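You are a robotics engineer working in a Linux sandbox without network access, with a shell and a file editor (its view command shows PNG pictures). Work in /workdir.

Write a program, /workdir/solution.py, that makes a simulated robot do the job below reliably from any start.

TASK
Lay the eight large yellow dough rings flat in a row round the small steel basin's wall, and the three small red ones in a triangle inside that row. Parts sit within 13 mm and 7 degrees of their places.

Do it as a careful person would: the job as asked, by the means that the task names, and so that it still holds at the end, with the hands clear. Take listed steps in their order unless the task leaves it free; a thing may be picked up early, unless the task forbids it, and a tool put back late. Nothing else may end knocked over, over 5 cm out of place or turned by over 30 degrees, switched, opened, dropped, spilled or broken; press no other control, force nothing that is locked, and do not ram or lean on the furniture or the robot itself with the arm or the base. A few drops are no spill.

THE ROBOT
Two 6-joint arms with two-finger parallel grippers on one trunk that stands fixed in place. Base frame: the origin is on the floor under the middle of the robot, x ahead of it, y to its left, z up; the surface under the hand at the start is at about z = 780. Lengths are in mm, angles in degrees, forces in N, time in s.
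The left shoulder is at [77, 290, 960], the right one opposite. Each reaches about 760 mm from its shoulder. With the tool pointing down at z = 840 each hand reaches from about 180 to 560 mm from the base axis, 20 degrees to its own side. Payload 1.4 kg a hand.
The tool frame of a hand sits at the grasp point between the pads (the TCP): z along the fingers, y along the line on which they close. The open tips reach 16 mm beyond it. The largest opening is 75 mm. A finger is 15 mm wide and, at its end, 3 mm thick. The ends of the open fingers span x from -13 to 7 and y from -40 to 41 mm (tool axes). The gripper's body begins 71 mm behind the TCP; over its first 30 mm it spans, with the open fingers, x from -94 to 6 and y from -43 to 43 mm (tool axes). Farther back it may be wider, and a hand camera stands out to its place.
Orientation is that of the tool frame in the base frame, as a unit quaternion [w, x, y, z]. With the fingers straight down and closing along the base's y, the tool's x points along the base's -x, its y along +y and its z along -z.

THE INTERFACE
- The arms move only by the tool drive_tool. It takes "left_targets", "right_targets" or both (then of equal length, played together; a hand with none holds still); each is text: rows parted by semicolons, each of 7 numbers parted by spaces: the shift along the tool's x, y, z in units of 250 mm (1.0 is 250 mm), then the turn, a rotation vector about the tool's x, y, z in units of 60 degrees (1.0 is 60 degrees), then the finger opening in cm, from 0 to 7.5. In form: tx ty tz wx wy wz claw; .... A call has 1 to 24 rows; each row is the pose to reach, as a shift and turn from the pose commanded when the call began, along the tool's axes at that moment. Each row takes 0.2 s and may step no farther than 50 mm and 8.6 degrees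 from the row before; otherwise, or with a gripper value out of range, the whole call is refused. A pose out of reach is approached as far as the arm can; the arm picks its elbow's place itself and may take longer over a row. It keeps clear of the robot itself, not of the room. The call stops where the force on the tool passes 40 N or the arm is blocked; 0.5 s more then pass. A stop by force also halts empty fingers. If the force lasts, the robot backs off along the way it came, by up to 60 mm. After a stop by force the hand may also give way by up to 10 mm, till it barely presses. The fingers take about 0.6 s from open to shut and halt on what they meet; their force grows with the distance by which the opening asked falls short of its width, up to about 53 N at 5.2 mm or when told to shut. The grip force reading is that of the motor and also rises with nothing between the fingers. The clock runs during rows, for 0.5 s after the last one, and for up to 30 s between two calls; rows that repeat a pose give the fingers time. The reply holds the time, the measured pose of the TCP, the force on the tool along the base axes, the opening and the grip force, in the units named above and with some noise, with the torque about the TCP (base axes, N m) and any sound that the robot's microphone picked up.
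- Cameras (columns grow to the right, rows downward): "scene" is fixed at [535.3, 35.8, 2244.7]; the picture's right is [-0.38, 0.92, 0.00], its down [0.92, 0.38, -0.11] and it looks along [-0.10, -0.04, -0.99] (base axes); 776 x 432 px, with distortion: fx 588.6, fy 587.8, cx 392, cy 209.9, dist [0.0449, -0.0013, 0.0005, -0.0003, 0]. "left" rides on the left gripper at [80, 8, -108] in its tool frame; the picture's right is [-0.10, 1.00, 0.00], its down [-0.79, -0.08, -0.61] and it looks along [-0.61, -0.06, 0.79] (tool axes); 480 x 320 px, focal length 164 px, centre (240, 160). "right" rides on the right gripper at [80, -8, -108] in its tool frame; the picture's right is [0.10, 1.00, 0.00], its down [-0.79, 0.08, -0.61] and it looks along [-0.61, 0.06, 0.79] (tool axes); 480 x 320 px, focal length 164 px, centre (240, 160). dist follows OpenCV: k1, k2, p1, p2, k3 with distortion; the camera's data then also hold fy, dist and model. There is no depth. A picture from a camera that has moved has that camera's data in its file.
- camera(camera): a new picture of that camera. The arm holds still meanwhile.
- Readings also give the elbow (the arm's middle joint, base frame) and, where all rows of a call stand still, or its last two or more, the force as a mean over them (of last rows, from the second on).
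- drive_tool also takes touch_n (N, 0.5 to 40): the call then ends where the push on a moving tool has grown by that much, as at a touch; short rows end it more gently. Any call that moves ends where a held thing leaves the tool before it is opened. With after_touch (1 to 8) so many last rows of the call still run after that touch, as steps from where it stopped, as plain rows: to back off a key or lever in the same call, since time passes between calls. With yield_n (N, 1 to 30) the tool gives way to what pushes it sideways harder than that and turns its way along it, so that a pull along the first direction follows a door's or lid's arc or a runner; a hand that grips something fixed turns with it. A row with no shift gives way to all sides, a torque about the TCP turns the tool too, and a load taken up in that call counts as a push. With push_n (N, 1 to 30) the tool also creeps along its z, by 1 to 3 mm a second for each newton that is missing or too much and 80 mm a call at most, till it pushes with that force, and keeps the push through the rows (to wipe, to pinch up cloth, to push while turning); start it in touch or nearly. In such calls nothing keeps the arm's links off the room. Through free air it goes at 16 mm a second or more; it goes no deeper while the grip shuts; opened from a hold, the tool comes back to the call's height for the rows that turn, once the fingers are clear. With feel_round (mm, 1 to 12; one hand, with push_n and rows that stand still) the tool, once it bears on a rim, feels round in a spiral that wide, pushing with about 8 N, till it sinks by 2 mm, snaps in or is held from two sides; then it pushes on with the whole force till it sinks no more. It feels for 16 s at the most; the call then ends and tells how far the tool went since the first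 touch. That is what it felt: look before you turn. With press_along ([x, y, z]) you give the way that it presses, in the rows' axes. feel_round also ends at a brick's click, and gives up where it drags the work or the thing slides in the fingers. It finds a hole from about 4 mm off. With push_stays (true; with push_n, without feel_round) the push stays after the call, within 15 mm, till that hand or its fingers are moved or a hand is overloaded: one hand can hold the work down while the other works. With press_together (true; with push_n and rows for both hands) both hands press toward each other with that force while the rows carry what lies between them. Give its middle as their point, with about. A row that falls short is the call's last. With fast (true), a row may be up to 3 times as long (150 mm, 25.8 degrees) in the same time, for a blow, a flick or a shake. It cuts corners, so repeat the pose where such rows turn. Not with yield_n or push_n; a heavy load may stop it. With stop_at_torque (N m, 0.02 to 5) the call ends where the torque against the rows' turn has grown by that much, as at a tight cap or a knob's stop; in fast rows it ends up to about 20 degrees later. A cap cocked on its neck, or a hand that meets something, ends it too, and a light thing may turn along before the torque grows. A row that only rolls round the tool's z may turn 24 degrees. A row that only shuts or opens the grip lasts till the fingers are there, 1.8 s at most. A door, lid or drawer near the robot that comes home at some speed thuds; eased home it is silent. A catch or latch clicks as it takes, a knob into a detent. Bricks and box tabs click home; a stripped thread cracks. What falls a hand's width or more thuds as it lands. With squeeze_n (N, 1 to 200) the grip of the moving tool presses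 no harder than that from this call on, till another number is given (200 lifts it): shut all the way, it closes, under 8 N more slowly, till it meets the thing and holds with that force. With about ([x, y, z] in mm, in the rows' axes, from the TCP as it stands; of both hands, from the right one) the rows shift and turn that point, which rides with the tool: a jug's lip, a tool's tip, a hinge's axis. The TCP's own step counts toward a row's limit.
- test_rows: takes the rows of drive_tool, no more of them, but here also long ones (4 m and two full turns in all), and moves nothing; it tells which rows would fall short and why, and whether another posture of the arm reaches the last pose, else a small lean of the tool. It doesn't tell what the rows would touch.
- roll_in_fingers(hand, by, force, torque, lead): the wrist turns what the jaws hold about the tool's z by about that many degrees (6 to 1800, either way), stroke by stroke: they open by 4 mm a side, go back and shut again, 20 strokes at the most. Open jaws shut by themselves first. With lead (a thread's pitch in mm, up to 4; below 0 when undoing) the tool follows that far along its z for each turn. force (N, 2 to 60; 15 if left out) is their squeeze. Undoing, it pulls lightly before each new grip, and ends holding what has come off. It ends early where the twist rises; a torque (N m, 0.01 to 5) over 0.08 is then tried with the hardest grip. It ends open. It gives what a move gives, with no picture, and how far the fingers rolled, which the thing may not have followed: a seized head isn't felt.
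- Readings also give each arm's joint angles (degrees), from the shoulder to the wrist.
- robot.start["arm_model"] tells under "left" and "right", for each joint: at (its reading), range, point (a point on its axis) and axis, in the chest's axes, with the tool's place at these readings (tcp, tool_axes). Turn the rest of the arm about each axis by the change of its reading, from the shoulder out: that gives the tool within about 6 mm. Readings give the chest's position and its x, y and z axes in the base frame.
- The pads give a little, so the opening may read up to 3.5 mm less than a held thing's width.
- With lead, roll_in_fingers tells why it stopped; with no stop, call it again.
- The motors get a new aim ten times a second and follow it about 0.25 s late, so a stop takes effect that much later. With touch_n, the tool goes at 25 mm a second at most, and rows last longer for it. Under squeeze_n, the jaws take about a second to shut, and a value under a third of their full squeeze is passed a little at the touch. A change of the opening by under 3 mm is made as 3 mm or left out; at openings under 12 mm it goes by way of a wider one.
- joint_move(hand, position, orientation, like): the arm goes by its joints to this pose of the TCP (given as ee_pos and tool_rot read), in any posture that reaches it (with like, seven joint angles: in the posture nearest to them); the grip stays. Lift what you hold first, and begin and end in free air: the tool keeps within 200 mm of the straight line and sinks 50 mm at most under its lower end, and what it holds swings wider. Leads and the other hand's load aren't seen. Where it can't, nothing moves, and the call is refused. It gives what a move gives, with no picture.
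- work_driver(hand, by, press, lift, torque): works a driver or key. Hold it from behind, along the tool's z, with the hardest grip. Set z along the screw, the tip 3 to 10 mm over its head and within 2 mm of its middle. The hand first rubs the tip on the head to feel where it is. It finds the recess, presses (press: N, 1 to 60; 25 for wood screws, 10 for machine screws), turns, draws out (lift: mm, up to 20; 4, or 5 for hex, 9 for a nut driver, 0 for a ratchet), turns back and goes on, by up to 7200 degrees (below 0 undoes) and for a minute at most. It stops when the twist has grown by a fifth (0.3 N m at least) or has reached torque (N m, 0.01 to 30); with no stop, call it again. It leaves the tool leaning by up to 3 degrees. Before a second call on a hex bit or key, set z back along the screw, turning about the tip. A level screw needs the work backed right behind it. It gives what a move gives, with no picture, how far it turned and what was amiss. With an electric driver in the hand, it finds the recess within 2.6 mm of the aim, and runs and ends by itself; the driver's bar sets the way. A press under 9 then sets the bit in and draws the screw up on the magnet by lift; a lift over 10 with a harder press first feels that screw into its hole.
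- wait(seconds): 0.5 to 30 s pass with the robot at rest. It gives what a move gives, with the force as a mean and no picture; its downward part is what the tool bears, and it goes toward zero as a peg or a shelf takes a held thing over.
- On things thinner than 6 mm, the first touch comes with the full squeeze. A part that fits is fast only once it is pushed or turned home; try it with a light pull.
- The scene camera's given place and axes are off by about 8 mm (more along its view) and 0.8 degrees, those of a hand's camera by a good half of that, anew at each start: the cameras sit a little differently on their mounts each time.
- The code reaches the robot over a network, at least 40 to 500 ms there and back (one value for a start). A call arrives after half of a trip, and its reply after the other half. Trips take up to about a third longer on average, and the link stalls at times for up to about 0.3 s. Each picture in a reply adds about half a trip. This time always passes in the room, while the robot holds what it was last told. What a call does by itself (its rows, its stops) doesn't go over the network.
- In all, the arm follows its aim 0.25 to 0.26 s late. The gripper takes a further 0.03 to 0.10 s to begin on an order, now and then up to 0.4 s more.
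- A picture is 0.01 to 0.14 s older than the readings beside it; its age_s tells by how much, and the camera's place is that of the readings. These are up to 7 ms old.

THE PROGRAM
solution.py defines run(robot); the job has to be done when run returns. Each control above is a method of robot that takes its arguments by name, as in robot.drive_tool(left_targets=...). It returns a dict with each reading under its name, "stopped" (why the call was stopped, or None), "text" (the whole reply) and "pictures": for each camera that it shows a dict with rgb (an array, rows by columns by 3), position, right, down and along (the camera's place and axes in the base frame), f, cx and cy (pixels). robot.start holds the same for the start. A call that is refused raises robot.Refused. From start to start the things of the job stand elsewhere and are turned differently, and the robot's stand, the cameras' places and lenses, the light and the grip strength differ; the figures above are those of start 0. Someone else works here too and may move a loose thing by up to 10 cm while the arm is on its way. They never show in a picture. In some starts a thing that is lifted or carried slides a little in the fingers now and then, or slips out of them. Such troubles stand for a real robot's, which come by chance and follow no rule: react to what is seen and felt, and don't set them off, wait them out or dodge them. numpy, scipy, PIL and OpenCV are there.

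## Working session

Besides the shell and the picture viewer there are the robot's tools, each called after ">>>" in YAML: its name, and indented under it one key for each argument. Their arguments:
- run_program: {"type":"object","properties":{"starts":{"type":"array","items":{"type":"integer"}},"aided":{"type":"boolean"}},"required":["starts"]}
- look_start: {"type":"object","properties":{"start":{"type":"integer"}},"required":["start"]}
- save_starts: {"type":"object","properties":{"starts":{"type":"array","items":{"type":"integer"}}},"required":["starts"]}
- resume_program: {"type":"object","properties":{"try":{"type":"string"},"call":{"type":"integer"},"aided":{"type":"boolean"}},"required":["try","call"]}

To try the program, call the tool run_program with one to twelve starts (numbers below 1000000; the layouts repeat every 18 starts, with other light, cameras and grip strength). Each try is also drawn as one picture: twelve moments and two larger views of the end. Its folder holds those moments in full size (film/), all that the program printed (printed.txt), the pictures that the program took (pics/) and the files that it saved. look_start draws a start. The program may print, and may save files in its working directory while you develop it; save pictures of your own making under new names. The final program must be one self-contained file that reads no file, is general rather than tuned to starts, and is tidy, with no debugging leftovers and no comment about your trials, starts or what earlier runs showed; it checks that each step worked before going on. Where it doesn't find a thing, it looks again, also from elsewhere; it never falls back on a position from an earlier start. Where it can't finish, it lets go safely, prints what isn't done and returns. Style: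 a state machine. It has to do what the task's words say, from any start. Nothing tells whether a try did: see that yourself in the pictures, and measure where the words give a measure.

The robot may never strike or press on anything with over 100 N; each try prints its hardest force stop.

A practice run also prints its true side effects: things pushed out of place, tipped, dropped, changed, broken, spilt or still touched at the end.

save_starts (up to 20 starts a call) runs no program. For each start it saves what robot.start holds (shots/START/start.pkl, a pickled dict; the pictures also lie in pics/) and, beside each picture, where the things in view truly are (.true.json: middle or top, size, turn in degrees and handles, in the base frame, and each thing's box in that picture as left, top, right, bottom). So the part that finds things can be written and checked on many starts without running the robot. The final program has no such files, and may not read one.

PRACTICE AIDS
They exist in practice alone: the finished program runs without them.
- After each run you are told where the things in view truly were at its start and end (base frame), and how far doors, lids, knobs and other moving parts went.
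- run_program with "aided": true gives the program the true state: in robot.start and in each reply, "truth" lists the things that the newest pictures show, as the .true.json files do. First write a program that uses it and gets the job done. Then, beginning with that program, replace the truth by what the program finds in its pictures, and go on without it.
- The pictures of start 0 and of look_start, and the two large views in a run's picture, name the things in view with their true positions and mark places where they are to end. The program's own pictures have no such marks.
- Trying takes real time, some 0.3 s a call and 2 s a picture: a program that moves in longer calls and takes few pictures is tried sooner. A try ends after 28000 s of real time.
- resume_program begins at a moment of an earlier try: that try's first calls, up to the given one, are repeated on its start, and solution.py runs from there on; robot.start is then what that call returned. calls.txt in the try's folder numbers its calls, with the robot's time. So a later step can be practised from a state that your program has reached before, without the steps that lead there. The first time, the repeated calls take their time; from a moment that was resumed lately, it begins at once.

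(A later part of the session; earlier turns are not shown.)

>>> run_program:
  starts: [5,23,41,59,77,95,113,131]
  aided: true

```text
start 5: the program ran to its end; ended at 984 s after 628 calls; force stops 0; side effects: rg yellow broken; rg yellow broken; rg red broken; picture: runs/035_start5/film.png
truly, at the start (base frame, mm): small steel basin middle [455.0, -65.0, 799.0], turned -87.0 degrees; large yellow dough ring middle [394.0, 383.0, 797.0], turned -168.0 degrees; large yellow dough ring middle [394.0, 299.0, 797.0], turned -133.0 degrees; large yellow dough ring middle [402.0, 215.0, 797.0], turned -160.0 degrees; large yellow dough ring middle [391.0, 114.0, 797.0], turned 30.0 degrees; large yellow dough ring middle [477.0, 389.0, 797.0], turned 94.0 degrees; large yellow dough ring middle [485.0, 302.0, 797.0], turned -162.0 degrees; large yellow dough ring middle [489.0, 215.0, 797.0], turned -10.0 degrees; large yellow dough ring middle [517.0, 127.0, 797.0], turned 8.0 degrees; small red dough ring middle [421.0, -356.0, 797.0], turned 94.0 degrees; small red dough ring middle [410.0, -463.0, 797.0], turned -58.0 degrees; small red dough ring middle [352.0, -506.0, 797.0], turned -42.0 degrees; narrow pastry board middle [426.0, -409.0, 786.0], turned -114.0 degrees; wide pastry board middle [441.0, 257.0, 786.0], turned -87.0 degrees
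truly, at the end (base frame, mm): small steel basin middle [455.0, -65.0, 799.0], turned -87.0 degrees; large yellow dough ring middle [393.0, 380.0, 797.0], turned -163.0 degrees; large yellow dough ring middle [394.0, 299.0, 797.0], turned -133.0 degrees; large yellow dough ring middle [402.0, 215.0, 797.0], turned -160.0 degrees; large yellow dough ring middle [391.0, 114.0, 797.0], turned 30.0 degrees; large yellow dough ring middle [477.0, 390.0, 797.0], turned 93.0 degrees; large yellow dough ring middle [484.0, 301.0, 797.0], turned -161.0 degrees; large yellow dough ring middle [488.0, 215.0, 797.0], turned -10.0 degrees; large yellow dough ring middle [517.0, 127.0, 797.0], turned 8.0 degrees; small red dough ring middle [423.0, -361.0, 797.0], turned 95.0 degrees; small red dough ring middle [410.0, -463.0, 797.0], turned -55.0 degrees; small red dough ring middle [355.0, -508.0, 797.0], turned -39.0 degrees; bottle cap middle [460.0, 642.0, 1028.0], turned -90.0 degrees; green water bottle middle [460.0, 642.0, 907.0], turned -90.0 degrees; narrow pastry board middle [428.0, -410.0, 786.0], turned -113.0 degrees
truly, parts that move: kitchen scale tare button slides from 0 (shut) to 2 (open) mm: -0 at the start, -0 to -0 on the way, -0 at the end; hanging ring turns from -1 (shut) to 100 (open) degrees: -0.4 at the start, -0.4 to -0.4 on the way, -0.4 at the end
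METHOD 2
clock 983

start 23: the program ran to its end; ended at 878 s after 552 calls; force stops 0; side effects: none; picture: runs/035_start23/film.png
truly, at the start (base frame, mm): small steel basin middle [455.0, -66.0, 799.0], turned -87.0 degrees; large yellow dough ring middle [394.0, 383.0, 797.0], turned -168.0 degrees; large yellow dough ring middle [395.0, 299.0, 797.0], turned -133.0 degrees; large yellow dough ring middle [402.0, 215.0, 797.0], turned -160.0 degrees; large yellow dough ring middle [391.0, 114.0, 797.0], turned 30.0 degrees; large yellow dough ring middle [477.0, 389.0, 797.0], turned 94.0 degrees; large yellow dough ring middle [485.0, 302.0, 797.0], turned -162.0 degrees; large yellow dough ring middle [489.0, 215.0, 797.0], turned -10.0 degrees; large yellow dough ring middle [517.0, 127.0, 797.0], turned 8.0 degrees; small red dough ring middle [421.0, -357.0, 797.0], turned 94.0 degrees; small red dough ring middle [410.0, -463.0, 797.0], turned -58.0 degrees; small red dough ring middle [352.0, -506.0, 797.0], turned -42.0 degrees; wide pastry board middle [441.0, 257.0, 786.0], turned -87.0 degrees; narrow pastry board middle [425.0, -409.0, 786.0], turned -114.0 degrees
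truly, at the end (base frame, mm): small steel basin middle [455.0, -66.0, 799.0], turned -87.0 degrees; large yellow dough ring middle [393.0, 379.0, 797.0], turned -164.0 degrees; large yellow dough ring middle [395.0, 299.0, 797.0], turned -133.0 degrees; large yellow dough ring middle [402.0, 215.0, 797.0], turned -160.0 degrees; large yellow dough ring middle [391.0, 114.0, 797.0], turned 30.0 degrees; large yellow dough ring middle [479.0, 389.0, 797.0], turned 97.0 degrees; large yellow dough ring middle [480.0, 303.0, 797.0], turned -163.0 degrees; large yellow dough ring middle [489.0, 215.0, 797.0], turned -10.0 degrees; large yellow dough ring middle [517.0, 127.0, 797.0], turned 8.0 degrees; small red dough ring middle [424.0, -356.0, 797.0], turned 87.0 degrees; small red dough ring middle [410.0, -463.0, 797.0], turned -56.0 degrees; small red dough ring middle [352.0, -506.0, 797.0], turned -42.0 degrees; bottle cap middle [460.0, 642.0, 1028.0], turned -90.0 degrees; green water bottle middle [460.0, 642.0, 907.0], turned -90.0 degrees; narrow pastry board middle [426.0, -408.0, 786.0], turned -114.0 degrees
truly, parts that move: hanging ring turns from -1 (shut) to 100 (open) degrees: -0.4 at the start, -0.4 to -0.4 on the way, -0.4 at the end; kitchen scale tare button slides from 0 (shut) to 2 (open) mm: -0 at the start, -0 to -0 on the way, -0 at the end
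METHOD 1
clock 877

start 41: the program ran to its end; ended at 949 s after 693 calls; force stops 0; side effects: rg yellow broken; rg red broken; picture: runs/035_start41/film.png
truly, at the start (base frame, mm): small steel basin middle [455.0, -66.0, 799.0], turned -87.0 degrees; large yellow dough ring middle [394.0, 383.0, 797.0], turned -168.0 degrees; large yellow dough ring middle [395.0, 299.0, 797.0], turned -133.0 degrees; large yellow dough ring middle [402.0, 215.0, 797.0], turned -160.0 degrees; large yellow dough ring middle [391.0, 114.0, 797.0], turned 30.0 degrees; large yellow dough ring middle [477.0, 389.0, 797.0], turned 94.0 degrees; large yellow dough ring middle [485.0, 302.0, 797.0], turned -162.0 degrees; large yellow dough ring middle [489.0, 215.0, 797.0], turned -10.0 degrees; large yellow dough ring middle [517.0, 127.0, 797.0], turned 8.0 degrees; small red dough ring middle [421.0, -357.0, 797.0], turned 94.0 degrees; small red dough ring middle [410.0, -463.0, 797.0], turned -58.0 degrees; small red dough ring middle [352.0, -506.0, 797.0], turned -42.0 degrees; bottle cap middle [460.0, 642.0, 1028.0], turned -90.0 degrees; green water bottle middle [460.0, 642.0, 907.0], turned -90.0 degrees; narrow pastry board middle [425.0, -409.0, 786.0], turned -114.0 degrees; wide pastry board middle [441.0, 257.0, 786.0], turned -87.0 degrees
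truly, at the end (base frame, mm): small steel basin middle [455.0, -66.0, 799.0], turned -87.0 degrees; large yellow dough ring middle [399.0, 388.0, 797.0], turned -173.0 degrees; large yellow dough ring middle [414.0, 277.0, 797.0], turned -133.0 degrees; large yellow dough ring middle [402.0, 215.0, 797.0], turned -160.0 degrees; large yellow dough ring middle [391.0, 114.0, 797.0], turned 30.0 degrees; large yellow dough ring middle [491.0, 396.0, 797.0], turned 99.0 degrees; large yellow dough ring middle [514.0, 313.0, 797.0], turned -157.0 degrees; large yellow dough ring middle [489.0, 215.0, 797.0], turned -10.0 degrees; large yellow dough ring middle [517.0, 127.0, 797.0], turned 8.0 degrees; small red dough ring middle [428.0, -355.0, 797.0], turned 94.0 degrees; small red dough ring middle [406.0, -447.0, 797.0], turned -56.0 degrees; small red dough ring middle [350.0, -514.0, 793.0], turned -41.0 degrees; green water bottle middle [460.0, 642.0, 907.0], turned -90.0 degrees; narrow pastry board middle [425.0, -409.0, 786.0], turned -114.0 degrees
truly, parts that move: hanging ring turns from -1 (shut) to 100 (open) degrees: -0.4 at the start, -0.4 to -0.4 on the way, -0.4 at the end; kitchen scale tare button slides from 0 (shut) to 2 (open) mm: -0 at the start, -0 to -0 on the way, -0 at the end
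METHOD 4
clock 949

start 59: the program ran to its end; ended at 1024 s after 651 calls; force stops 0; side effects: rg red broken; picture: runs/035_start59/film.png
truly, at the start (base frame, mm): small steel basin middle [455.0, -65.0, 799.0], turned -87.0 degrees; large yellow dough ring middle [394.0, 383.0, 797.0], turned -168.0 degrees; large yellow dough ring middle [394.0, 299.0, 797.0], turned -133.0 degrees; large yellow dough ring middle [402.0, 215.0, 797.0], turned -160.0 degrees; large yellow dough ring middle [391.0, 114.0, 797.0], turned 30.0 degrees; large yellow dough ring middle [477.0, 389.0, 797.0], turned 94.0 degrees; large yellow dough ring middle [485.0, 302.0, 797.0], turned -162.0 degrees; large yellow dough ring middle [489.0, 215.0, 797.0], turned -10.0 degrees; large yellow dough ring middle [517.0, 127.0, 797.0], turned 8.0 degrees; small red dough ring middle [421.0, -356.0, 797.0], turned 94.0 degrees; small red dough ring middle [410.0, -463.0, 797.0], turned -58.0 degrees; small red dough ring middle [352.0, -506.0, 797.0], turned -42.0 degrees; bottle cap middle [460.0, 642.0, 1028.0], turned -90.0 degrees; narrow pastry board middle [426.0, -409.0, 786.0], turned -114.0 degrees; green water bottle middle [460.0, 642.0, 907.0], turned -90.0 degrees; wide pastry board middle [441.0, 257.0, 786.0], turned -87.0 degrees
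truly, at the end (base frame, mm): small steel basin middle [455.0, -65.0, 799.0], turned -87.0 degrees; large yellow dough ring middle [394.0, 383.0, 797.0], turned -171.0 degrees; large yellow dough ring middle [395.0, 299.0, 797.0], turned -133.0 degrees; large yellow dough ring middle [402.0, 215.0, 797.0], turned -160.0 degrees; large yellow dough ring middle [391.0, 114.0, 797.0], turned 30.0 degrees; large yellow dough ring middle [477.0, 387.0, 797.0], turned 96.0 degrees; large yellow dough ring middle [492.0, 303.0, 797.0], turned -158.0 degrees; large yellow dough ring middle [489.0, 215.0, 797.0], turned -10.0 degrees; large yellow dough ring middle [517.0, 127.0, 797.0], turned 8.0 degrees; small red dough ring middle [422.0, -352.0, 797.0], turned 93.0 degrees; small red dough ring middle [404.0, -457.0, 797.0], turned -57.0 degrees; small red dough ring middle [341.0, -500.0, 793.0], turned -53.0 degrees; narrow pastry board middle [427.0, -405.0, 786.0], turned -113.0 degrees
truly, parts that move: hanging ring turns from -1 (shut) to 100 (open) degrees: -0.4 at the start, -0.4 to -0.4 on the way, -0.4 at the end; kitchen scale tare button slides from 0 (shut) to 2 (open) mm: -0 at the start, -0 to -0 on the way, -0 at the end
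METHOD 6
clock 1023

start 77: the program ran to its end; ended at 949 s after 650 calls; force stops 0; side effects: none; picture: runs/035_start77/film.png
truly, at the start (base frame, mm): small steel basin middle [455.0, -66.0, 799.0], turned -87.0 degrees; large yellow dough ring middle [394.0, 383.0, 797.0], turned -168.0 degrees; large yellow dough ring middle [395.0, 299.0, 797.0], turned -133.0 degrees; large yellow dough ring middle [402.0, 215.0, 797.0], turned -160.0 degrees; large yellow dough ring middle [391.0, 114.0, 797.0], turned 30.0 degrees; large yellow dough ring middle [477.0, 389.0, 797.0], turned 94.0 degrees; large yellow dough ring middle [485.0, 302.0, 797.0], turned -162.0 degrees; large yellow dough ring middle [489.0, 215.0, 797.0], turned -10.0 degrees; large yellow dough ring middle [517.0, 127.0, 797.0], turned 8.0 degrees; small red dough ring middle [421.0, -357.0, 797.0], turned 94.0 degrees; small red dough ring middle [410.0, -463.0, 797.0], turned -58.0 degrees; small red dough ring middle [352.0, -506.0, 797.0], turned -42.0 degrees; wide pastry board middle [441.0, 257.0, 786.0], turned -87.0 degrees; narrow pastry board middle [425.0, -409.0, 786.0], turned -114.0 degrees
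truly, at the end (base frame, mm): small steel basin middle [455.0, -66.0, 799.0], turned -87.0 degrees; large yellow dough ring middle [392.0, 381.0, 797.0], turned -171.0 degrees; large yellow dough ring middle [395.0, 299.0, 797.0], turned -133.0 degrees; large yellow dough ring middle [402.0, 215.0, 797.0], turned -160.0 degrees; large yellow dough ring middle [391.0, 114.0, 797.0], turned 30.0 degrees; large yellow dough ring middle [479.0, 390.0, 797.0], turned 99.0 degrees; large yellow dough ring middle [495.0, 301.0, 797.0], turned -166.0 degrees; large yellow dough ring middle [489.0, 215.0, 797.0], turned -10.0 degrees; large yellow dough ring middle [517.0, 127.0, 797.0], turned 8.0 degrees; small red dough ring middle [424.0, -357.0, 797.0], turned 99.0 degrees; small red dough ring middle [413.0, -455.0, 797.0], turned -51.0 degrees; small red dough ring middle [343.0, -506.0, 793.0], turned -42.0 degrees; green water bottle middle [460.0, 642.0, 907.0], turned -90.0 degrees; narrow pastry board middle [428.0, -411.0, 786.0], turned -112.0 degrees
truly, parts that move: hanging ring turns from -1 (shut) to 100 (open) degrees: -0.4 at the start, -0.4 to -0.4 on the way, -0.4 at the end; kitchen scale tare button slides from 0 (shut) to 2 (open) mm: -0 at the start, -0 to -0 on the way, -0 at the end
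METHOD 5
clock 949

start 95: the program ran to its end; ended at 874 s after 646 calls; force stops 0; side effects: rg yellow broken; picture: runs/035_start95/film.png
truly, at the start (base frame, mm): small steel basin middle [455.0, -66.0, 799.0], turned -87.0 degrees; large yellow dough ring middle [394.0, 383.0, 797.0], turned -168.0 degrees; large yellow dough ring middle [395.0, 299.0, 797.0], turned -133.0 degrees; large yellow dough ring middle [402.0, 215.0, 797.0], turned -160.0 degrees; large yellow dough ring middle [391.0, 114.0, 797.0], turned 30.0 degrees; large yellow dough ring middle [477.0, 389.0, 797.0], turned 94.0 degrees; large yellow dough ring middle [485.0, 302.0, 797.0], turned -162.0 degrees; large yellow dough ring middle [489.0, 215.0, 797.0], turned -10.0 degrees; large yellow dough ring middle [517.0, 127.0, 797.0], turned 8.0 degrees; small red dough ring middle [421.0, -357.0, 797.0], turned 94.0 degrees; small red dough ring middle [410.0, -463.0, 797.0], turned -58.0 degrees; small red dough ring middle [352.0, -506.0, 797.0], turned -42.0 degrees; bottle cap middle [460.0, 642.0, 1028.0], turned -90.0 degrees; green water bottle middle [460.0, 642.0, 907.0], turned -90.0 degrees; wide pastry board middle [441.0, 257.0, 786.0], turned -87.0 degrees; narrow pastry board middle [425.0, -409.0, 786.0], turned -114.0 degrees
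truly, at the end (base frame, mm): small steel basin middle [455.0, -66.0, 799.0], turned -87.0 degrees; large yellow dough ring middle [385.0, 373.0, 797.0], turned -172.0 degrees; large yellow dough ring middle [395.0, 299.0, 797.0], turned -133.0 degrees; large yellow dough ring middle [402.0, 215.0, 797.0], turned -160.0 degrees; large yellow dough ring middle [391.0, 114.0, 797.0], turned 30.0 degrees; large yellow dough ring middle [472.0, 388.0, 797.0], turned 91.0 degrees; large yellow dough ring middle [489.0, 301.0, 797.0], turned -166.0 degrees; large yellow dough ring middle [489.0, 215.0, 797.0], turned -10.0 degrees; large yellow dough ring middle [517.0, 127.0, 797.0], turned 8.0 degrees; small red dough ring middle [422.0, -363.0, 797.0], turned 106.0 degrees; small red dough ring middle [420.0, -468.0, 797.0], turned -51.0 degrees; small red dough ring middle [354.0, -512.0, 793.0], turned -38.0 degrees; green water bottle middle [460.0, 642.0, 907.0], turned -90.0 degrees; narrow pastry board middle [437.0, -415.0, 786.0], turned -112.0 degrees
truly, parts that move: kitchen scale tare button slides from 0 (shut) to 2 (open) mm: -0 at the start, -0 to -0 on the way, -0 at the end; hanging ring turns from -1 (shut) to 100 (open) degrees: -0.4 at the start, -0.4 to -0.4 on the way, -0.4 at the end
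METHOD 0
clock 874

start 113: the program ran to its end; ended at 1036 s after 686 calls; force stops 0; side effects: rg yellow broken; rg yellow broken; rg red broken; rg red broken; picture: runs/035_start113/film.png
truly, at the start (base frame, mm): small steel basin middle [455.0, -66.0, 799.0], turned -87.0 degrees; large yellow dough ring middle [394.0, 383.0, 797.0], turned -168.0 degrees; large yellow dough ring middle [395.0, 299.0, 797.0], turned -133.0 degrees; large yellow dough ring middle [402.0, 215.0, 797.0], turned -160.0 degrees; large yellow dough ring middle [391.0, 114.0, 797.0], turned 30.0 degrees; large yellow dough ring middle [477.0, 389.0, 797.0], turned 94.0 degrees; large yellow dough ring middle [485.0, 302.0, 797.0], turned -162.0 degrees; large yellow dough ring middle [489.0, 215.0, 797.0], turned -10.0 degrees; large yellow dough ring middle [517.0, 127.0, 797.0], turned 8.0 degrees; small red dough ring middle [421.0, -357.0, 797.0], turned 94.0 degrees; small red dough ring middle [410.0, -463.0, 797.0], turned -58.0 degrees; small red dough ring middle [352.0, -506.0, 797.0], turned -42.0 degrees; bottle cap middle [460.0, 642.0, 1028.0], turned -90.0 degrees; green water bottle middle [460.0, 642.0, 907.0], turned -90.0 degrees; narrow pastry board middle [425.0, -409.0, 786.0], turned -114.0 degrees; wide pastry board middle [441.0, 257.0, 786.0], turned -87.0 degrees
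truly, at the end (base frame, mm): small steel basin middle [455.0, -66.0, 799.0], turned -87.0 degrees; large yellow dough ring middle [396.0, 382.0, 797.0], turned -170.0 degrees; large yellow dough ring middle [395.0, 299.0, 797.0], turned -133.0 degrees; large yellow dough ring middle [402.0, 215.0, 797.0], turned -160.0 degrees; large yellow dough ring middle [391.0, 114.0, 797.0], turned 30.0 degrees; large yellow dough ring middle [477.0, 389.0, 797.0], turned 93.0 degrees; large yellow dough ring middle [492.0, 304.0, 797.0], turned -170.0 degrees; large yellow dough ring middle [489.0, 215.0, 797.0], turned -10.0 degrees; large yellow dough ring middle [517.0, 127.0, 797.0], turned 8.0 degrees; small red dough ring middle [426.0, -352.0, 797.0], turned 91.0 degrees; small red dough ring middle [413.0, -462.0, 797.0], turned -56.0 degrees; small red dough ring middle [361.0, -509.0, 797.0], turned -34.0 degrees; bottle cap middle [460.0, 642.0, 1028.0], turned -90.0 degrees; green water bottle middle [460.0, 642.0, 907.0], turned -90.0 degrees; narrow pastry board middle [426.0, -409.0, 786.0], turned -114.0 degrees
truly, parts that move: kitchen scale tare button slides from 0 (shut) to 2 (open) mm: -0 at the start, -0 to -0 on the way, -0 at the end; hanging ring turns from -1 (shut) to 100 (open) degrees: -0.4 at the start, -0.4 to -0.4 on the way, -0.4 at the end
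METHOD 3
clock 1036

start 131: the program ran to its end; ended at 959 s after 639 calls; force stops 0; side effects: rg yellow broken; rg yellow broken; rg yellow broken; rg red broken; rg red broken; rg red broken; picture: runs/035_start131/film.png
truly, at the start (base frame, mm): small steel basin middle [455.0, -66.0, 799.0], turned -87.0 degrees; large yellow dough ring middle [394.0, 383.0, 797.0], turned -168.0 degrees; large yellow dough ring middle [395.0, 299.0, 797.0], turned -133.0 degrees; large yellow dough ring middle [402.0, 215.0, 797.0], turned -160.0 degrees; large yellow dough ring middle [391.0, 114.0, 797.0], turned 30.0 degrees; large yellow dough ring middle [477.0, 389.0, 797.0], turned 94.0 degrees; large yellow dough ring middle [485.0, 302.0, 797.0], turned -162.0 degrees; large yellow dough ring middle [489.0, 215.0, 797.0], turned -10.0 degrees; large yellow dough ring middle [517.0, 127.0, 797.0], turned 8.0 degrees; small red dough ring middle [421.0, -357.0, 797.0], turned 94.0 degrees; small red dough ring middle [410.0, -463.0, 797.0], turned -58.0 degrees; small red dough ring middle [352.0, -506.0, 797.0], turned -42.0 degrees; narrow pastry board middle [425.0, -409.0, 786.0], turned -114.0 degrees; wide pastry board middle [441.0, 257.0, 786.0], turned -87.0 degrees
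truly, at the end (base frame, mm): small steel basin middle [455.0, -66.0, 799.0], turned -87.0 degrees; large yellow dough ring middle [394.0, 384.0, 797.0], turned -164.0 degrees; large yellow dough ring middle [394.0, 300.0, 797.0], turned -133.0 degrees; large yellow dough ring middle [401.0, 215.0, 797.0], turned -160.0 degrees; large yellow dough ring middle [391.0, 115.0, 797.0], turned 30.0 degrees; large yellow dough ring middle [476.0, 390.0, 797.0], turned 95.0 degrees; large yellow dough ring middle [485.0, 302.0, 797.0], turned -164.0 degrees; large yellow dough ring middle [488.0, 216.0, 797.0], turned -10.0 degrees; large yellow dough ring middle [517.0, 128.0, 797.0], turned 8.0 degrees; small red dough ring middle [425.0, -355.0, 797.0], turned 99.0 degrees; small red dough ring middle [413.0, -462.0, 797.0], turned -54.0 degrees; small red dough ring middle [340.0, -517.0, 791.0], turned -42.0 degrees; bottle cap middle [460.0, 642.0, 1028.0], turned -90.0 degrees; green water bottle middle [460.0, 642.0, 907.0], turned -90.0 degrees; narrow pastry board middle [429.0, -410.0, 786.0], turned -112.0 degrees
truly, parts that move: hanging ring turns from -1 (shut) to 100 (open) degrees: -0.4 at the start, -0.4 to -0.4 on the way, -0.4 at the end; kitchen scale tare button slides from 0 (shut) to 2 (open) mm: -0 at the start, -0 to -0 on the way, -0 at the end
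METHOD 7
clock 959
```

```bash
cd /workdir; for s in 23 77 5 113 131 95 59 41; do echo "== $s $(grep METHOD runs/035_start$s/printed.txt)"; grep CLOSE runs/035_start$s/dbg.txt | awk '{k=$2; if(k!=p){printf "\n%s: ",k}; p=k; printf "%s>%s ", $3,$4; n++; if(n%8==0) printf "\n     "}'; echo; done
```

```text
== 23 METHOD 1

red: 32.6/2.4>32.9/2.8 32.6/2.7>32.6/2.8 33.4/2.1>33.4/1.7 33.4/2.0>33.4/1.9 33.1/1.8>33.1/1.5 33.1/2.2>33.1/2.5 33.1/2.1>33.1/1.7 33.6/1.6>33.6/1.6 
     32.9/2.6>32.9/3.4 33.1/2.5>33.1/3.0 33.1/2.4>33.1/3.4 32.9/2.9>32.9/3.7 33.1/3.5>33.1/3.1 33.1/2.7>33.1/3.1 32.9/2.9>32.9/2.4 32.9/3.1>32.9/2.9 
     
yellow: 45.4/3.9>45.4/4.4 45.4/3.8>45.4/4.3 45.6/3.5>45.6/3.9 45.4/4.0>45.6/4.5 45.4/3.6>45.6/3.9 45.4/3.3>45.6/4.2 45.4/3.4>45.4/4.0 45.1/3.6>45.1/4.0 
     45.6/3.5>45.6/3.7 45.6/3.9>45.6/3.8 45.4/3.5>45.4/3.8 45.4/2.8>45.6/3.6 45.4/4.0>45.4/4.2 45.1/3.8>45.4/4.2 45.1/4.2>45.4/3.6 45.1/3.7>45.4/3.5 
     45.4/3.8>45.6/3.7 45.6/3.9>45.6/4.4 45.8/3.7>45.8/4.1 46.1/2.8>46.1/3.6 45.4/3.3>45.6/3.5 45.6/4.1>45.6/4.3 45.6/3.6>45.6/4.7 45.4/4.4>45.4/4.1 
     
== 77 METHOD 5

red: 33.0/3.0>33.0/3.1 33.5/2.1>33.5/2.6 33.0/2.1>33.0/2.9 33.0/2.2>33.0/2.6 33.0/1.8>33.0/2.6 33.5/1.9>33.5/2.1 33.5/2.1>33.5/1.5 33.5/2.4>33.5/2.0 
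     33.0/2.5>33.0/2.8 33.5/2.6>33.5/2.0 33.0/2.9>33.0/3.0 33.0/3.1>33.0/2.8 33.5/2.3>33.5/2.4 33.5/2.0>33.5/2.1 33.8/1.9>33.8/1.8 33.5/1.9>33.5/2.0 
     33.0/1.9>33.0/2.1 33.5/1.4>33.5/1.9 33.0/2.0>33.0/1.8 33.0/1.9>33.0/2.5 33.5/1.8>33.5/1.8 33.0/2.4>33.0/2.0 33.0/2.1>33.0/2.2 32.5/2.3>32.8/2.3 
     
yellow: 46.0/2.7>46.0/2.9 45.2/3.6>45.2/3.2 45.2/3.1>45.2/3.8 46.0/2.6>46.0/3.3 45.5/2.8>45.5/2.7 45.8/3.2>45.5/3.4 45.2/3.1>45.2/2.9 45.5/2.8>45.5/2.8 
     45.5/3.2>45.5/2.9 45.8/2.8>45.8/2.8 45.5/3.0>45.5/2.3 45.5/2.2>45.5/2.8 45.8/2.9>45.8/3.1 45.8/2.5>45.8/2.6 45.0/2.9>45.2/2.7 45.5/2.7>45.5/2.9 
     45.2/3.1>45.2/3.1 45.8/2.1>45.8/2.3 45.8/2.7>45.8/2.6 45.2/3.0>45.2/3.3 45.5/2.9>45.5/2.8 45.5/2.7>45.5/2.8 45.5/3.3>45.5/2.8 45.5/2.4>45.5/2.5 
     
== 5 METHOD 2

red: 32.4/1.7>32.4/2.6 33.7/1.5>33.7/1.4 31.9/2.8>31.9/3.2 32.4/2.6>32.2/2.7 33.5/1.8>33.5/1.6 33.8/1.3>33.9/1.7 32.4/2.3>32.4/1.9 33.7/1.8>33.7/1.4 
     31.2/5.1>34.1/2.3 33.5/1.8>33.5/2.3 33.9/2.2>33.9/2.4 32.8/2.6>32.8/3.2 32.2/4.0>32.2/3.7 33.7/2.4>33.7/2.2 33.3/0.0>33.4/0.9 33.5/0.9>33.5/0.2 
     33.8/1.2>33.8/1.7 32.0/2.5>31.9/2.9 32.4/3.3>32.2/3.5 33.7/2.5>33.7/2.0 33.9/1.5>33.9/1.0 32.6/3.0>32.5/3.1 33.8/2.3>33.8/1.8 32.0/3.6>31.9/3.7 
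     
yellow: 46.1/2.5>46.1/2.8 55.9/0.0>46.4/2.0 44.9/2.9>44.9/3.5 46.3/1.8>46.3/2.6 44.9/3.8>44.9/4.0 46.1/2.5>46.1/2.8 44.7/4.0>44.6/3.8 46.1/2.8>46.1/2.6 
     46.5/2.9>46.7/3.3 46.3/2.9>46.3/2.7 45.2/3.7>45.2/3.7 43.9/5.9>46.0/3.5 46.5/2.9>46.5/2.7 46.1/2.9>46.1/3.0 45.0/4.6>46.3/2.0 45.5/4.3>45.9/0.8 
     
== 113 METHOD 3

red: 26.6/13.6>33.1/0.4 33.6/0.4>33.6/0.5 33.6/1.2>33.6/0.8 33.8/0.0>33.8/0.3 33.8/0.1>34.1/0.7 33.4/0.6>33.4/0.4 33.1/0.4>33.1/0.5 33.4/0.7>33.4/0.3 
     32.4/2.9>32.4/3.3 31.4/4.7>33.8/0.1 33.8/0.3>33.8/0.5 34.3/0.1>34.3/0.1 33.6/0.8>33.6/0.8 33.6/0.4>33.8/0.9 34.1/0.4>34.1/0.2 33.1/0.3>33.1/0.7 
     33.4/4.4>33.1/2.5 33.6/1.7>33.4/1.3 32.4/2.1>32.4/1.9 33.6/1.2>33.6/1.3 32.4/1.8>32.4/2.1 33.4/0.9>33.4/1.2 32.4/1.6>32.4/2.4 32.2/1.6>32.2/1.7 
     
yellow: 44.2/4.6>46.6/1.3 46.3/0.1>45.4/2.5 42.2/6.4>46.3/2.5 44.4/4.0>44.4/4.5 43.7/5.1>45.1/4.1 43.9/4.8>45.1/3.9 44.2/4.1>47.0/1.7 44.4/3.7>44.4/3.9 
     43.9/4.0>43.4/5.1 43.4/4.2>45.6/3.1 46.3/0.0>39.4/14.5 
== 131 METHOD 7

red: 30.2/6.6>30.2/7.1 29.8/7.2>29.8/7.4 26.2/8.5>31.4/1.2 31.4/0.8>31.4/1.0 31.5/1.4>31.5/0.9 32.7/0.0>31.9/0.1 31.2/0.6>31.2/0.6 31.5/0.8>31.5/1.0 
     29.3/6.9>31.7/8.4 31.0/4.3>31.0/4.4 30.6/4.1>30.6/3.0 30.0/4.4>30.0/3.8 30.6/3.2>30.6/3.0 30.0/3.9>30.0/3.9 31.7/0.0>31.9/1.5 31.4/1.5>31.4/1.0 
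     29.6/8.0>30.8/4.8 31.5/0.0>31.7/0.7 31.4/0.0>31.4/0.6 31.5/0.9>31.5/0.8 31.5/0.5>31.5/0.6 31.5/0.1>31.5/0.2 31.5/0.4>31.5/0.5 31.5/0.1>31.5/0.0 
     
yellow: 42.2/0.7>42.4/1.3 42.2/0.0>42.4/0.2 42.0/2.2>42.0/1.9 
== 95 METHOD 0

red: 35.2/0.3>34.6/1.2 33.9/1.8>34.2/0.0 35.4/0.0>35.4/0.1 35.4/0.2>35.4/0.2 35.5/0.1>35.5/0.0 32.8/0.8>32.8/1.0 33.3/0.6>33.3/0.5 35.5/0.2>35.5/0.0 
     32.3/3.4>34.7/0.8 33.0/7.5>34.6/0.5 32.8/0.5>32.8/1.0 33.0/1.6>33.0/1.4 33.1/0.4>33.1/1.0 35.2/0.2>35.2/0.0 35.4/0.1>35.4/0.1 35.5/0.0>35.5/0.1 
     32.5/3.4>32.6/7.4 34.6/0.3>34.6/0.9 34.7/0.2>34.7/0.6 33.0/1.3>33.0/1.1 34.1/0.4>34.1/0.6 35.2/0.2>35.2/0.2 34.2/0.9>34.2/0.8 34.4/0.9>34.4/0.5 
     
yellow: 47.8/2.5>47.7/2.6 48.3/1.7>39.4/12.2 47.8/2.3>47.7/1.8 49.3/1.2>45.8/3.0 49.6/2.8>49.4/2.9 49.1/2.0>45.8/2.7 49.8/2.4>46.2/3.1 47.7/2.3>47.7/2.4 
     52.2/1.9>52.2/1.9 47.7/1.6>47.7/2.6 48.3/9.9>45.9/2.7 48.6/7.0>45.8/2.8 46.1/2.3>46.1/2.6 48.0/9.3>45.3/3.8 48.2/6.6>45.4/2.9 49.0/10.7>45.4/2.7 
     46.1/4.9>45.6/3.0 46.4/4.7>45.8/2.7 
== 59 METHOD 6

red: 35.6/0.5>34.8/0.9 36.4/3.2>36.4/2.4 35.6/1.1>35.6/1.2 35.6/1.2>35.6/1.3 36.0/2.4>36.0/2.3 35.4/2.2>35.4/1.9 35.6/2.8>35.6/2.0 36.2/2.3>36.2/2.3 
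     35.6/0.6>35.4/0.3 35.0/1.5>34.8/1.1 35.2/1.3>35.2/1.3 34.4/1.2>34.4/1.0 35.6/1.2>35.6/0.8 34.8/0.7>34.8/0.9 36.0/0.6>34.4/1.5 35.6/1.6>35.6/1.3 
     36.0/0.9>34.4/1.2 35.6/0.3>34.8/0.8 35.0/1.1>35.0/0.4 35.0/0.8>35.0/0.6 35.2/0.8>35.2/0.8 35.2/0.7>27.4/13.6 32.8/0.4>32.8/0.4 32.8/0.3>32.8/0.3 
     
yellow: 51.6/1.0>51.6/0.9 50.8/9.7>48.0/2.7 51.2/0.2>51.2/0.6 51.2/1.2>51.2/0.6 51.4/0.7>51.4/1.4 49.6/13.0>49.2/1.6 51.2/0.5>51.4/1.0 48.0/2.4>47.8/2.2 
     50.2/2.0>50.2/1.4 51.4/0.9>51.4/1.7 51.6/1.1>51.6/1.4 52.0/1.0>52.0/1.4 52.0/1.3>52.0/1.7 51.2/1.0>51.2/0.9 48.0/2.7>47.6/1.8 48.0/1.4>48.0/1.6 
     48.8/1.5>49.0/1.6 51.2/1.2>51.2/0.6 51.4/1.1>51.4/1.8 51.6/1.2>51.6/0.7 51.8/0.6>51.8/0.1 50.2/0.7>50.2/1.2 51.6/1.4>51.6/1.0 51.8/1.3>51.8/1.0 
     
== 41 METHOD 4

red: 34.9/0.7>34.9/1.3 31.8/3.5>34.3/1.5 32.1/3.3>30.8/4.3 35.5/0.0>35.5/0.1 34.7/0.4>34.7/0.8 33.0/1.1>33.0/1.5 34.9/0.1>34.9/0.0 34.9/0.0>34.9/0.0 
     34.2/3.2>34.5/0.0 34.7/0.3>34.7/0.6 33.0/0.9>33.2/2.5 35.0/0.1>35.0/0.1 35.0/0.1>35.0/0.1 34.9/0.0>34.9/0.0 34.2/1.2>34.3/1.4 34.5/1.4>34.7/1.3 
     34.7/1.3>34.9/1.3 27.4/14.0>34.9/0.0 34.9/0.0>34.9/0.2 34.9/0.0>34.9/0.0 34.2/0.9>34.2/0.7 34.2/0.0>34.2/0.4 35.0/0.1>35.0/0.2 34.2/0.3>34.2/0.4 
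     
yellow: 46.9/2.8>46.8/2.3 47.4/1.8>46.4/1.9 45.6/2.3>45.6/2.6 46.6/6.1>45.7/2.4 46.2/0.1>46.4/1.5 47.3/3.4>47.1/2.5 47.9/2.9>47.8/2.0 47.4/2.1>47.4/2.4 
     48.1/2.7>47.9/2.4 47.4/1.9>47.4/1.9 48.1/2.4>46.6/1.9 47.3/2.1>47.3/1.8 46.9/3.0>46.9/1.8 48.3/8.6>46.9/2.3 44.9/0.0>44.9/0.2 45.2/0.1>45.2/0.0 
     46.9/1.6>46.9/1.1 47.3/0.1>47.3/0.0 47.4/0.0>47.4/0.1 45.4/0.0>45.4/0.1 47.9/2.0>47.9/1.9 
```

```bash
cd /workdir; cat runs/035_start23/dbg.txt | cut -c1-200 | head -120
```

```text
  scene scale 0.9861 turn -0.44
  table [454.2 -46.4] 11 placed 0 phase {'yellow': 0, 'red': 0} basin err [-0.3 -1.3] TRUE 
   in basin 
left seen 1 rim [456.4 -60.7 808.9] pairs 2 tips [1, 1] mount [-6.1 -5.4 -2. ] offsets [-0.9 -0.4  0.2  0.4  0.9  0.4] [-8.6  8.3  0.3]
left seen 8 rim None pairs 7 tips [1, 2] mount [-5.6 -5.3 -2.2] offsets [ 0.2  0.  -0.7  1.  -0.2  1.3] [ 1.8 20.1  2.6]
left seen 7 rim None pairs 5 tips [2, 3] mount [-5.5 -5.2 -3. ] offsets [ 0.2  0.  -0.7  1.  -0.3  1.4] [ 2.4 19.8  2.6]
left seen 7 rim [453.9 -47.9 817.4] pairs 7 tips [2, 4] mount [-5.6 -5.4 -2.5] offsets [ 0.8 -0.3 -0.2  1.   0.3  2. ] [ 4.6 21.4  3.7]
left seen 5 rim [457.6 -54.9 812. ] pairs 5 tips [3, 5] mount [-5.6 -5.5 -2.3] offsets [ 1.  -0.8  0.3  0.9  0.4  2. ] [ 6.6 22.   4.5]
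right seen 2 rim [456.3 -63.2 821. ] pairs 2 tips [1, 0] mount [-5.2  1.7 -2.5] offsets [0.2 0.9 0.4 0.1 0.3 0.4] [ 2.1 16.3 -0.3]
right seen 4 rim None pairs 4 tips [2, 1] mount [-7.2  0.6  0.8] offsets [ 0.4 -0.1  0.4  2.6 -0.5 -0.2] [13.7 18.7  1.7]
right seen 4 rim None pairs 3 tips [2, 2] mount [-7.   0.6  0.5] offsets [-0.2  0.4 -1.1  4.9 -1.  -0.1] [14.1 21.7  3.9]
right seen 2 rim [452.6 -45.1 813.8] pairs 3 tips [2, 2] mount [-7.   0.6  0.5] offsets [-0.6  0.7 -0.8  4.  -1.3 -0.1] [13.2 22.8  3.7]
  table [454.2 -46.4] 11 placed 0 phase {'yellow': 0, 'red': 0} basin err [-0.4 -1.3] TRUE 
   in basin 
  transfer right red [ 419.  -331.8  797. ] tilt 0 -> [441.4 -24.3 789. ]  cost 0.0 slant 0 wrist [ -3.9  -1.3 -62.9] tries 0
  hover d [ 1.8 -3.5 -0.1] tilt 6 dir 11 q 0.97 guess tilt 0 dir 0 true d [-0.2 -0.   0. ] tilt 0
  low 26 miss [-0.8 -0.5  0.2] d [ 0.5 -0.   0.7] tilt 5 dir 11 q 0.95 guess tilt 0 dir 0 true d [-0.2 -0.   0. ] tilt 0
  low 13 miss [-1.   0.7 -0.3] d [ 0.8 -0.8 -1.1] tilt 5 dir 21 q 0.89 guess tilt 0 dir 0 true d [-0.2 -0.   0. ] tilt 0
  STOPPED drive_tool stopped in row 6 (right hand): the force on the tool changed by as much as was asked; the 
    stop at 5.0
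  STOPPED drive_tool stopped in row 5 (right hand): the force on the tool changed by as much as was asked; the 
    stop at 4.7
  down [-0.3  0.3 -4.7] True bend 69
  STOPPED drive_tool stopped in row 7 (right hand): the held thing left the tool; the commanded pose is now the
    CLOSE red 32.6/2.4 32.9/2.8
  low 26 miss [-0.1 -0.1  0.4] d [ 0.4 -0.2 -1.4] tilt 4 dir -8 q 0.95 guess tilt 0 dir 0 true d [0.8 1.  0. ] tilt 0
  low 13 miss [-0.7  0.4  1.1] d [ 0.5 -1.6 -2.5] tilt 4 dir -9 q 0.91 guess tilt 0 dir 0 true d [0.8 1.  0. ] tilt 0
  STOPPED drive_tool stopped in row 7 (right hand): the force on the tool changed by as much as was asked; the 
    stop at 2.2
  down [ 0.4  0.  -2.2] True bend 69
  STOPPED drive_tool stopped in row 7 (right hand): the held thing left the tool; the commanded pose is now the
    CLOSE red 32.6/2.7 32.6/2.8
  low 26 miss [1.5 0.8 0.3] d [ 0.8  1.1 -1.3] tilt 4 dir -7 q 0.93 guess tilt 0 dir 0 true d [0.8 1.  0. ] tilt 0
  low 13 miss [-2.  -0.5  0.6] d [ 0.2 -3.5 -2.8] tilt 4 dir 12 q 0.89 guess tilt 0 dir 0 true d [0.8 1.  0. ] tilt 0
  STOPPED drive_tool stopped in row 7 (right hand): the force on the tool changed by as much as was asked; the 
    stop at 1.8
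  down [ 0.6  0.3 -1.8] True bend 70
  STOPPED drive_tool stopped in row 7 (right hand): the held thing left the tool; the commanded pose is now the
    CLOSE red 33.4/2.1 33.4/1.7
  low 26 miss [ 1.3  0.7 -0.2] d [ 0.5  1.1 -1.7] tilt 4 dir -14 q 0.95 guess tilt 0 dir 0 true d [0.8 1.  0. ] tilt 0
  low 13 miss [-1.1  0.7  0.5] d [ 0.4 -1.9 -2.5] tilt 4 dir -17 q 0.89 guess tilt 0 dir 0 true d [0.8 1.  0. ] tilt 0
  STOPPED drive_tool stopped in row 8 (right hand): the force on the tool changed by as much as was asked; the 
    stop at 1.3
  down [ 0.1  1.4 -1.3] True bend 70
  STOPPED drive_tool stopped in row 7 (right hand): the held thing left the tool; the commanded pose is now the
    CLOSE red 33.4/2.0 33.4/1.9
  low 26 miss [ 0.9 -0.   0.9] d [ 0.7  0.5 -1.7] tilt 4 dir -5 q 0.94 guess tilt 0 dir 0 true d [1.8 1.  0. ] tilt 0
  low 13 miss [-0.3  0.1 -0.1] d [ 0.5 -1.2 -2.7] tilt 4 dir -17 q 0.90 guess tilt 0 dir 0 true d [1.8 1.  0. ] tilt 0
  STOPPED drive_tool stopped in row 9 (right hand): the force on the tool changed by as much as was asked; the 
    stop at 1.7
  down [-0.7  0.1 -1.7] True bend 70
  STOPPED drive_tool stopped in row 7 (right hand): the held thing left the tool; the commanded pose is now the
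    CLOSE red 33.1/1.8 33.1/1.5
  low 26 miss [ 0.4  0.4 -0.5] d [ 0.4 -0.  -2.7] tilt 4 dir 15 q 0.97 guess tilt 0 dir 0 true d [1.8 1.  0. ] tilt 0
  low 13 miss [-0.3  0.3  0.3] d [ 0.8 -1.4 -2.6] tilt 4 dir -23 q 0.90 guess tilt 0 dir 0 true d [1.8 1.  0. ] tilt 0
  STOPPED drive_tool stopped in row 7 (right hand): the force on the tool changed by as much as was asked; the 
    stop at 1.6
  down [-0.4  0.8 -1.6] True bend 71
  STOPPED drive_tool stopped in row 7 (right hand): the held thing left the tool; the commanded pose is now the
    CLOSE red 33.1/2.2 33.1/2.5
  low 26 miss [ 0.3 -0.7 -0.1] d [ 0.3 -0.2 -1.9] tilt 4 dir -16 q 0.95 guess tilt 0 dir 0 true d [2.8 1.  0. ] tilt 0
  low 13 miss [-0.9  0.3  0.2] d [ 0.7 -1.7 -3. ] tilt 4 dir -17 q 0.90 guess tilt 0 dir 0 true d [2.8 1.  0. ] tilt 0
  STOPPED drive_tool stopped in row 8 (right hand): the force on the tool changed by as much as was asked; the 
    stop at 1.2
  down [ 0.3  0.8 -1.2] True bend 71
  STOPPED drive_tool stopped in row 7 (right hand): the held thing left the tool; the commanded pose is now the
    CLOSE red 33.1/2.1 33.1/1.7
  low 26 miss [ 0.7 -0.1  0.3] d [ 0.7  0.5 -1.3] tilt 4 dir -17 q 0.95 guess tilt 0 dir 0 true d [2.8 1.  0. ] tilt 0
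  low 13 miss [-0.3  0.7 -0.3] d [ 0.2 -0.7 -2.7] tilt 6 dir -0 q 0.89 guess tilt 0 dir 0 true d [2.8 1.  0. ] tilt 0
  STOPPED drive_tool stopped in row 9 (right hand): the force on the tool changed by as much as was asked; the 
    stop at 1.4
  down [-1.3 -0.4 -1.4] True bend 70
  STOPPED drive_tool stopped in row 7 (right hand): the held thing left the tool; the commanded pose is now the
    CLOSE red 33.6/1.6 33.6/1.6
  table [454.2 -46.4] 11 placed 0 phase {'yellow': 0, 'red': 0} basin err [-0.4 -1.3] TRUE 
   in basin 
  transfer right red [ 407.1 -435.6  797. ] tilt 0 -> [441.4 -68.4 789. ]  cost 0.0 slant 0 wrist [-3.6 -1.3 22.7] tries 0
  hover d [ 2.  -2.4 -3.5] tilt 6 dir -4 q 0.93 guess tilt 0 dir 0 true d [ 0.  -0.7  0. ] tilt 0
  low 26 miss [ 0.5 -0.6  1.3] d [ 2.2 -0.2 -3.5] tilt 7 dir -4 q 0.81 guess tilt 0 dir 0 true d [ 0.  -0.7  0. ] tilt 0
  low 13 miss [-1.3 -1.  -0.2] d [ 1.7  0.3 -2.9] tilt 6 dir 2 q 0.81 guess tilt 0 dir 0 true d [ 0.  -0.7  0. ] tilt 0
  STOPPED drive_tool stopped in row 9 (right hand): the force on the tool changed by as much as was asked; the 
    stop at 1.7
  down [-0.6 -1.  -1.7] True bend 71
  STOPPED drive_tool stopped in row 7 (right hand): the held thing left the tool; the commanded pose is now the
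    CLOSE red 32.9/2.6 32.9/3.4
  low 26 miss [-0.7  0.2  0.6] d [ 1.6 -0.5 -4.2] tilt 4 dir 27 q 0.86 guess tilt 0 dir 0 true d [ 0.  -1.6  0. ] tilt 0
  low 13 miss [-0.8 -0.5  0.2] d [ 2.  -0.1 -3.7] tilt 4 dir 41 q 0.85 guess tilt 0 dir 0 true d [ 0.  -1.6  0. ] tilt 0
  STOPPED drive_tool stopped in row 8 (right hand): the force on the tool changed by as much as was asked; the 
    stop at 1.9
  down [-0.4  0.  -1.9] True bend 70
  STOPPED drive_tool stopped in row 7 (right hand): the held thing left the tool; the commanded pose is now the
    CLOSE red 33.1/2.5 33.1/3.0
  low 26 miss [ 0.7 -0.9 -0.1] d [ 1.6 -1.3 -3.7] tilt 6 dir 6 q 0.83 guess tilt 0 dir 0 true d [ 0.  -1.6  0. ] tilt 0
  low 13 miss [-0.5 -0.4 -0.2] d [ 1.5 -0.  -3. ] tilt 4 dir 17 q 0.84 guess tilt 0 dir 0 true d [ 0.  -1.6  0. ] tilt 0
  STOPPED drive_tool stopped in row 9 (right hand): the force on the tool changed by as much as was asked; the 
    stop at 1.7
  down [-1.7  0.5 -1.7] True bend 70
  STOPPED drive_tool stopped in row 7 (right hand): the held thing left the tool; the commanded pose is now the
    CLOSE red 33.1/2.4 33.1/3.4
  low 26 miss [-0.4  0.1  0.6] d [ 2.   0.  -4.1] tilt 5 dir 34 q 0.85 guess tilt 0 dir 0 true d [ 0.  -1.6  0. ] tilt 0
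  low 13 miss [-0.5  0.2  0.3] d [ 1.9  0.4 -3. ] tilt 5 dir -6 q 0.85 guess tilt 0 dir 0 true d [ 0.  -1.6  0. ] tilt 0
  STOPPED drive_tool stopped in row 8 (right hand): the force on the tool changed by as much as was asked; the 
    stop at 1.8
  down [-0.9  0.4 -1.8] True bend 71
    CLOSE red 32.9/2.9 32.9/3.7
  low 26 miss [ 0.4 -2.5  1.2] d [ 0.8 -2.5 -3.4] tilt 6 dir 3 q 0.84 guess tilt 0 dir 0 true d [ 0.  -1.6  0. ] tilt 0
  low 13 miss [-0.9  0.3  1. ] d [ 2.3  1.  -3.6] tilt 4 dir 7 q 0.87 guess tilt 0 dir 0 true d [ 0.  -1.6  0. ] tilt 0
  STOPPED drive_tool stopped in row 8 (right hand): the force on the tool changed by as much as was asked; the 
    stop at 2.0
  down [-0.3  0.7 -2. ] True bend 70
  STOPPED drive_tool stopped in row 7 (right hand): the held thing left the tool; the commanded pose is now the
    CLOSE red 33.1/3.5 33.1/3.1
  low 26 miss [0.5 0.5 0.8] d [ 2.1  0.2 -3.3] tilt 7 dir 20 q 0.81 guess tilt 0 dir 0 true d [ 0.  -1.6  0. ] tilt 0
  low 13 miss [-0.4 -0.4  0.6] d [ 2.  -0.1 -4. ] tilt 4 dir 28 q 0.85 guess tilt 0 dir 0 true d [ 0.  -1.6  0. ] tilt 0
  STOPPED drive_tool stopped in row 8 (right hand): the force on the tool changed by as much as was asked; the 
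    stop at 2.2
  down [-1.  -0.3 -2.2] True bend 70
  STOPPED drive_tool stopped in row 7 (right hand): the held thing left the tool; the commanded pose is now the
    CLOSE red 33.1/2.7 33.1/3.1
  low 26 miss [-0.  -2.   0.6] d [ 0.7 -2.3 -3.2] tilt 6 dir 25 q 0.84 guess tilt 0 dir 0 true d [ 0.  -1.6  0. ] tilt 0
```

```bash
cd /workdir; ls runs/035_start113; head -c 1500 runs/035_start113/calls.txt; echo; grep -n -B6 -A3 "26.6/13.6\|39.4 *\/14.5\|39.4/14.5\|42.2/6.4\|31.4/4.7" runs/035_start113/dbg.txt | cut -c1-170
```

```text
calls.txt
dbg.txt
film
film.png
pics
printed.txt
solution.py
1 3.3 s drive_tool
2 4.7 s joint_move
3 7.8 s drive_tool
4 9.9 s joint_move
5 10.1 s camera
6 12.4 s drive_tool
7 17.9 s drive_tool
8 22.3 s drive_tool
9 22.5 s camera
10 24.1 s drive_tool
11 24.3 s camera
12 26.1 s drive_tool
13 30.3 s drive_tool
14 30.5 s camera
15 32.1 s drive_tool
16 32.3 s camera
17 34.7 s drive_tool
18 40.2 s drive_tool
19 42.1 s drive_tool
20 42.3 s camera
21 44.0 s drive_tool
22 44.2 s camera
23 46.4 s drive_tool
24 51.5 s drive_tool
25 51.8 s camera
26 55.8 s drive_tool
27 57.9 s joint_move
28 59.0 s drive_tool
29 64.5 s drive_tool
30 68.2 s drive_tool
31 68.5 s camera
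32 70.1 s drive_tool
33 70.3 s camera
34 72.0 s drive_tool
35 77.6 s drive_tool
36 79.1 s drive_tool
37 79.3 s camera
38 80.9 s drive_tool
39 81.2 s camera
40 83.0 s drive_tool
41 88.5 s drive_tool
42 91.2 s drive_tool
43 91.5 s camera
44 93.1 s drive_tool
45 93.3 s camera
46 95.1 s drive_tool
47 99.2 s drive_tool
48 99.4 s camera
49 103.0 s drive_tool
50 104.9 s joint_move
51 105.1 s camera
52 107.3 s drive_tool
53 113.0 s drive_tool
54 115.0 s drive_tool
55 115.2 s camera
56 117.1 s drive_tool
57 117.3 s camera
58 119.1 s drive_tool
59 119.3 s camera
60 120.8 s drive_tool
61 122.8 s drive_tool
62 124.1 s drive_tool
63 125.8 s drive_tool
64 127.7 s drive_tool
65 129.7 s drive_tool
66 130.6 s drive_tool
67 131.9 s drive_tool
68 133.9 s drive_tool
69 134.1 s camera
70 136.2 s drive_tool
71 136.4 s camera
72 138.3 s drive_tool
73 138.5 s camera
74 139.9 s drive_tool
75 142.3 s drive_tool
18-  STOPPED drive_tool stopped in row 6 (right hand): the force on the tool changed by as much as was asked; the 
19-    stop at 4.3
20-  STOPPED drive_tool stopped in row 5 (right hand): the force on the tool changed by as much as was asked; the 
21-    stop at 4.3
22-  down [ 0.6 -0.1 -4.3] True bend 76
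23-  STOPPED drive_tool stopped in row 7 (right hand): the held thing left the tool; the commanded pose is now the
24:    CLOSE red 26.6/13.6 33.1/0.4
25-  low 26 miss [1.1 0.6 1.2] d [ 3.  -0.5 -5.7] tilt 14 dir 70 q 0.66 guess tilt 0 dir 0 true d [-0.6 -0.   0. ] tilt 0
26-  low 13 miss [ 0.  -0.4  0.5] d [ 3.3 -1.1 -6.6] tilt 19 dir 88 q 0.64 guess tilt 0 dir 0 true d [-0.6 -0.   0. ] tilt 0
27-  STOPPED drive_tool stopped in row 8 (right hand): the force on the tool changed by as much as was asked; the 
--
83-  low 26 miss [-0.7 -0.1  1.2] d [ 1.2 -0.9 -2.5] tilt 7 dir -0 q 0.77 guess tilt 0 dir 0 true d [ 0.1 -0.   0. ] tilt 0
84-  low 13 miss [-0.6 -0.6 -0.2] d [ 2.   0.2 -4.4] tilt 6 dir 59 q 0.77 guess tilt 0 dir 0 true d [ 0.1 -0.   0. ] tilt 0
85-  STOPPED drive_tool stopped in row 8 (right hand): the force on the tool changed by as much as was asked; the 
86-    stop at 2.9
87-  down [-0.7 -0.2 -2.9] True bend 69
88-  STOPPED drive_tool stopped in row 7 (right hand): the held thing left the tool; the commanded pose is now the
89:    CLOSE red 31.4/4.7 33.8/0.1
90-  low 26 miss [-0.1  0.   1. ] d [ 1.9  0.3 -4.4] tilt 15 dir 80 q 0.53 guess tilt 0 dir 0 true d [ 0.1 -1.   0. ] tilt 0
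91-  low 13 miss [ 0.5 -0.2  0.8] d [ 2.9  0.5 -4.9] tilt 14 dir 85 q 0.54 guess tilt 0 dir 0 true d [ 0.1 -1.   0. ] tilt 0
92-  STOPPED drive_tool stopped in row 8 (right hand): the force on the tool changed by as much as was asked; the 
--
269-  low 26 miss [-0.5  0.6  0.1] d [ 0.1 -0.9 -0.5] tilt 1 dir 88 q 0.93 guess tilt 0 dir 0 true d [ 0.5 -0.5  0. ] tilt 0
270-  low 13 miss [-0.4  0.2 -0.7] d [ 0.5  0.4 -0.8] tilt 0 dir -103 q 0.89 guess tilt 0 dir 0 true d [ 0.5 -0.5  0. ] tilt 0
271-  STOPPED drive_tool stopped in row 9 (left hand): the force on the tool changed by as much as was asked; the c
272-    stop at 2.1
273-  down [ 0.3  0.1 -2.2] True bend 70
274-  STOPPED drive_tool stopped in row 7 (left hand): the held thing left the tool; the commanded pose is now the 
275:    CLOSE yellow 42.2/6.4 46.3/2.5
276-  low 26 miss [-0.1  0.1  0.4] d [ 1.8  1.1 -3.7] tilt 3 dir -169 q 0.89 guess tilt 0 dir 0 true d [ 1.5 -0.5  0. ] tilt 0
277-  low 13 miss [-0.5  0.6  0. ] d [ 0.7  1.2 -0.9] tilt 3 dir -159 q 0.89 guess tilt 0 dir 0 true d [ 1.5 -0.5  0. ] tilt 0
278-  STOPPED drive_tool stopped in row 6 (left hand): the force on the tool changed by as much as was asked; the c
--
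371-  low 13 miss [-1.1 -0.8 -0. ] d [-0.   1.5 -0.9] tilt 4 dir 30 q 0.87 guess tilt 0 dir 0 true d [5.7 2.4 0. ] tilt 0
372-  STOPPED drive_tool stopped in row 7 (left hand): the force on the tool changed by as much as was asked; the c
373-    stop at 2.5
374-  down [ 3.5  1.6 -1.9] True bend 74
375-  STOPPED drive_tool stopped in row 8 (left hand): the held thing left the tool; the commanded pose is now the 
376-  STOPPED drive_tool stopped in row 1 (left hand): the held thing left the tool; the commanded pose is now the 
377:    CLOSE yellow 46.3/0.0 39.4/14.5
378-  table [466.6 -71.9] 11 placed 0 phase {'yellow': 0, 'red': 0} basin err [-0.4  0.8] TRUE 
379-   in basin grep: warning: stray \ before /
```

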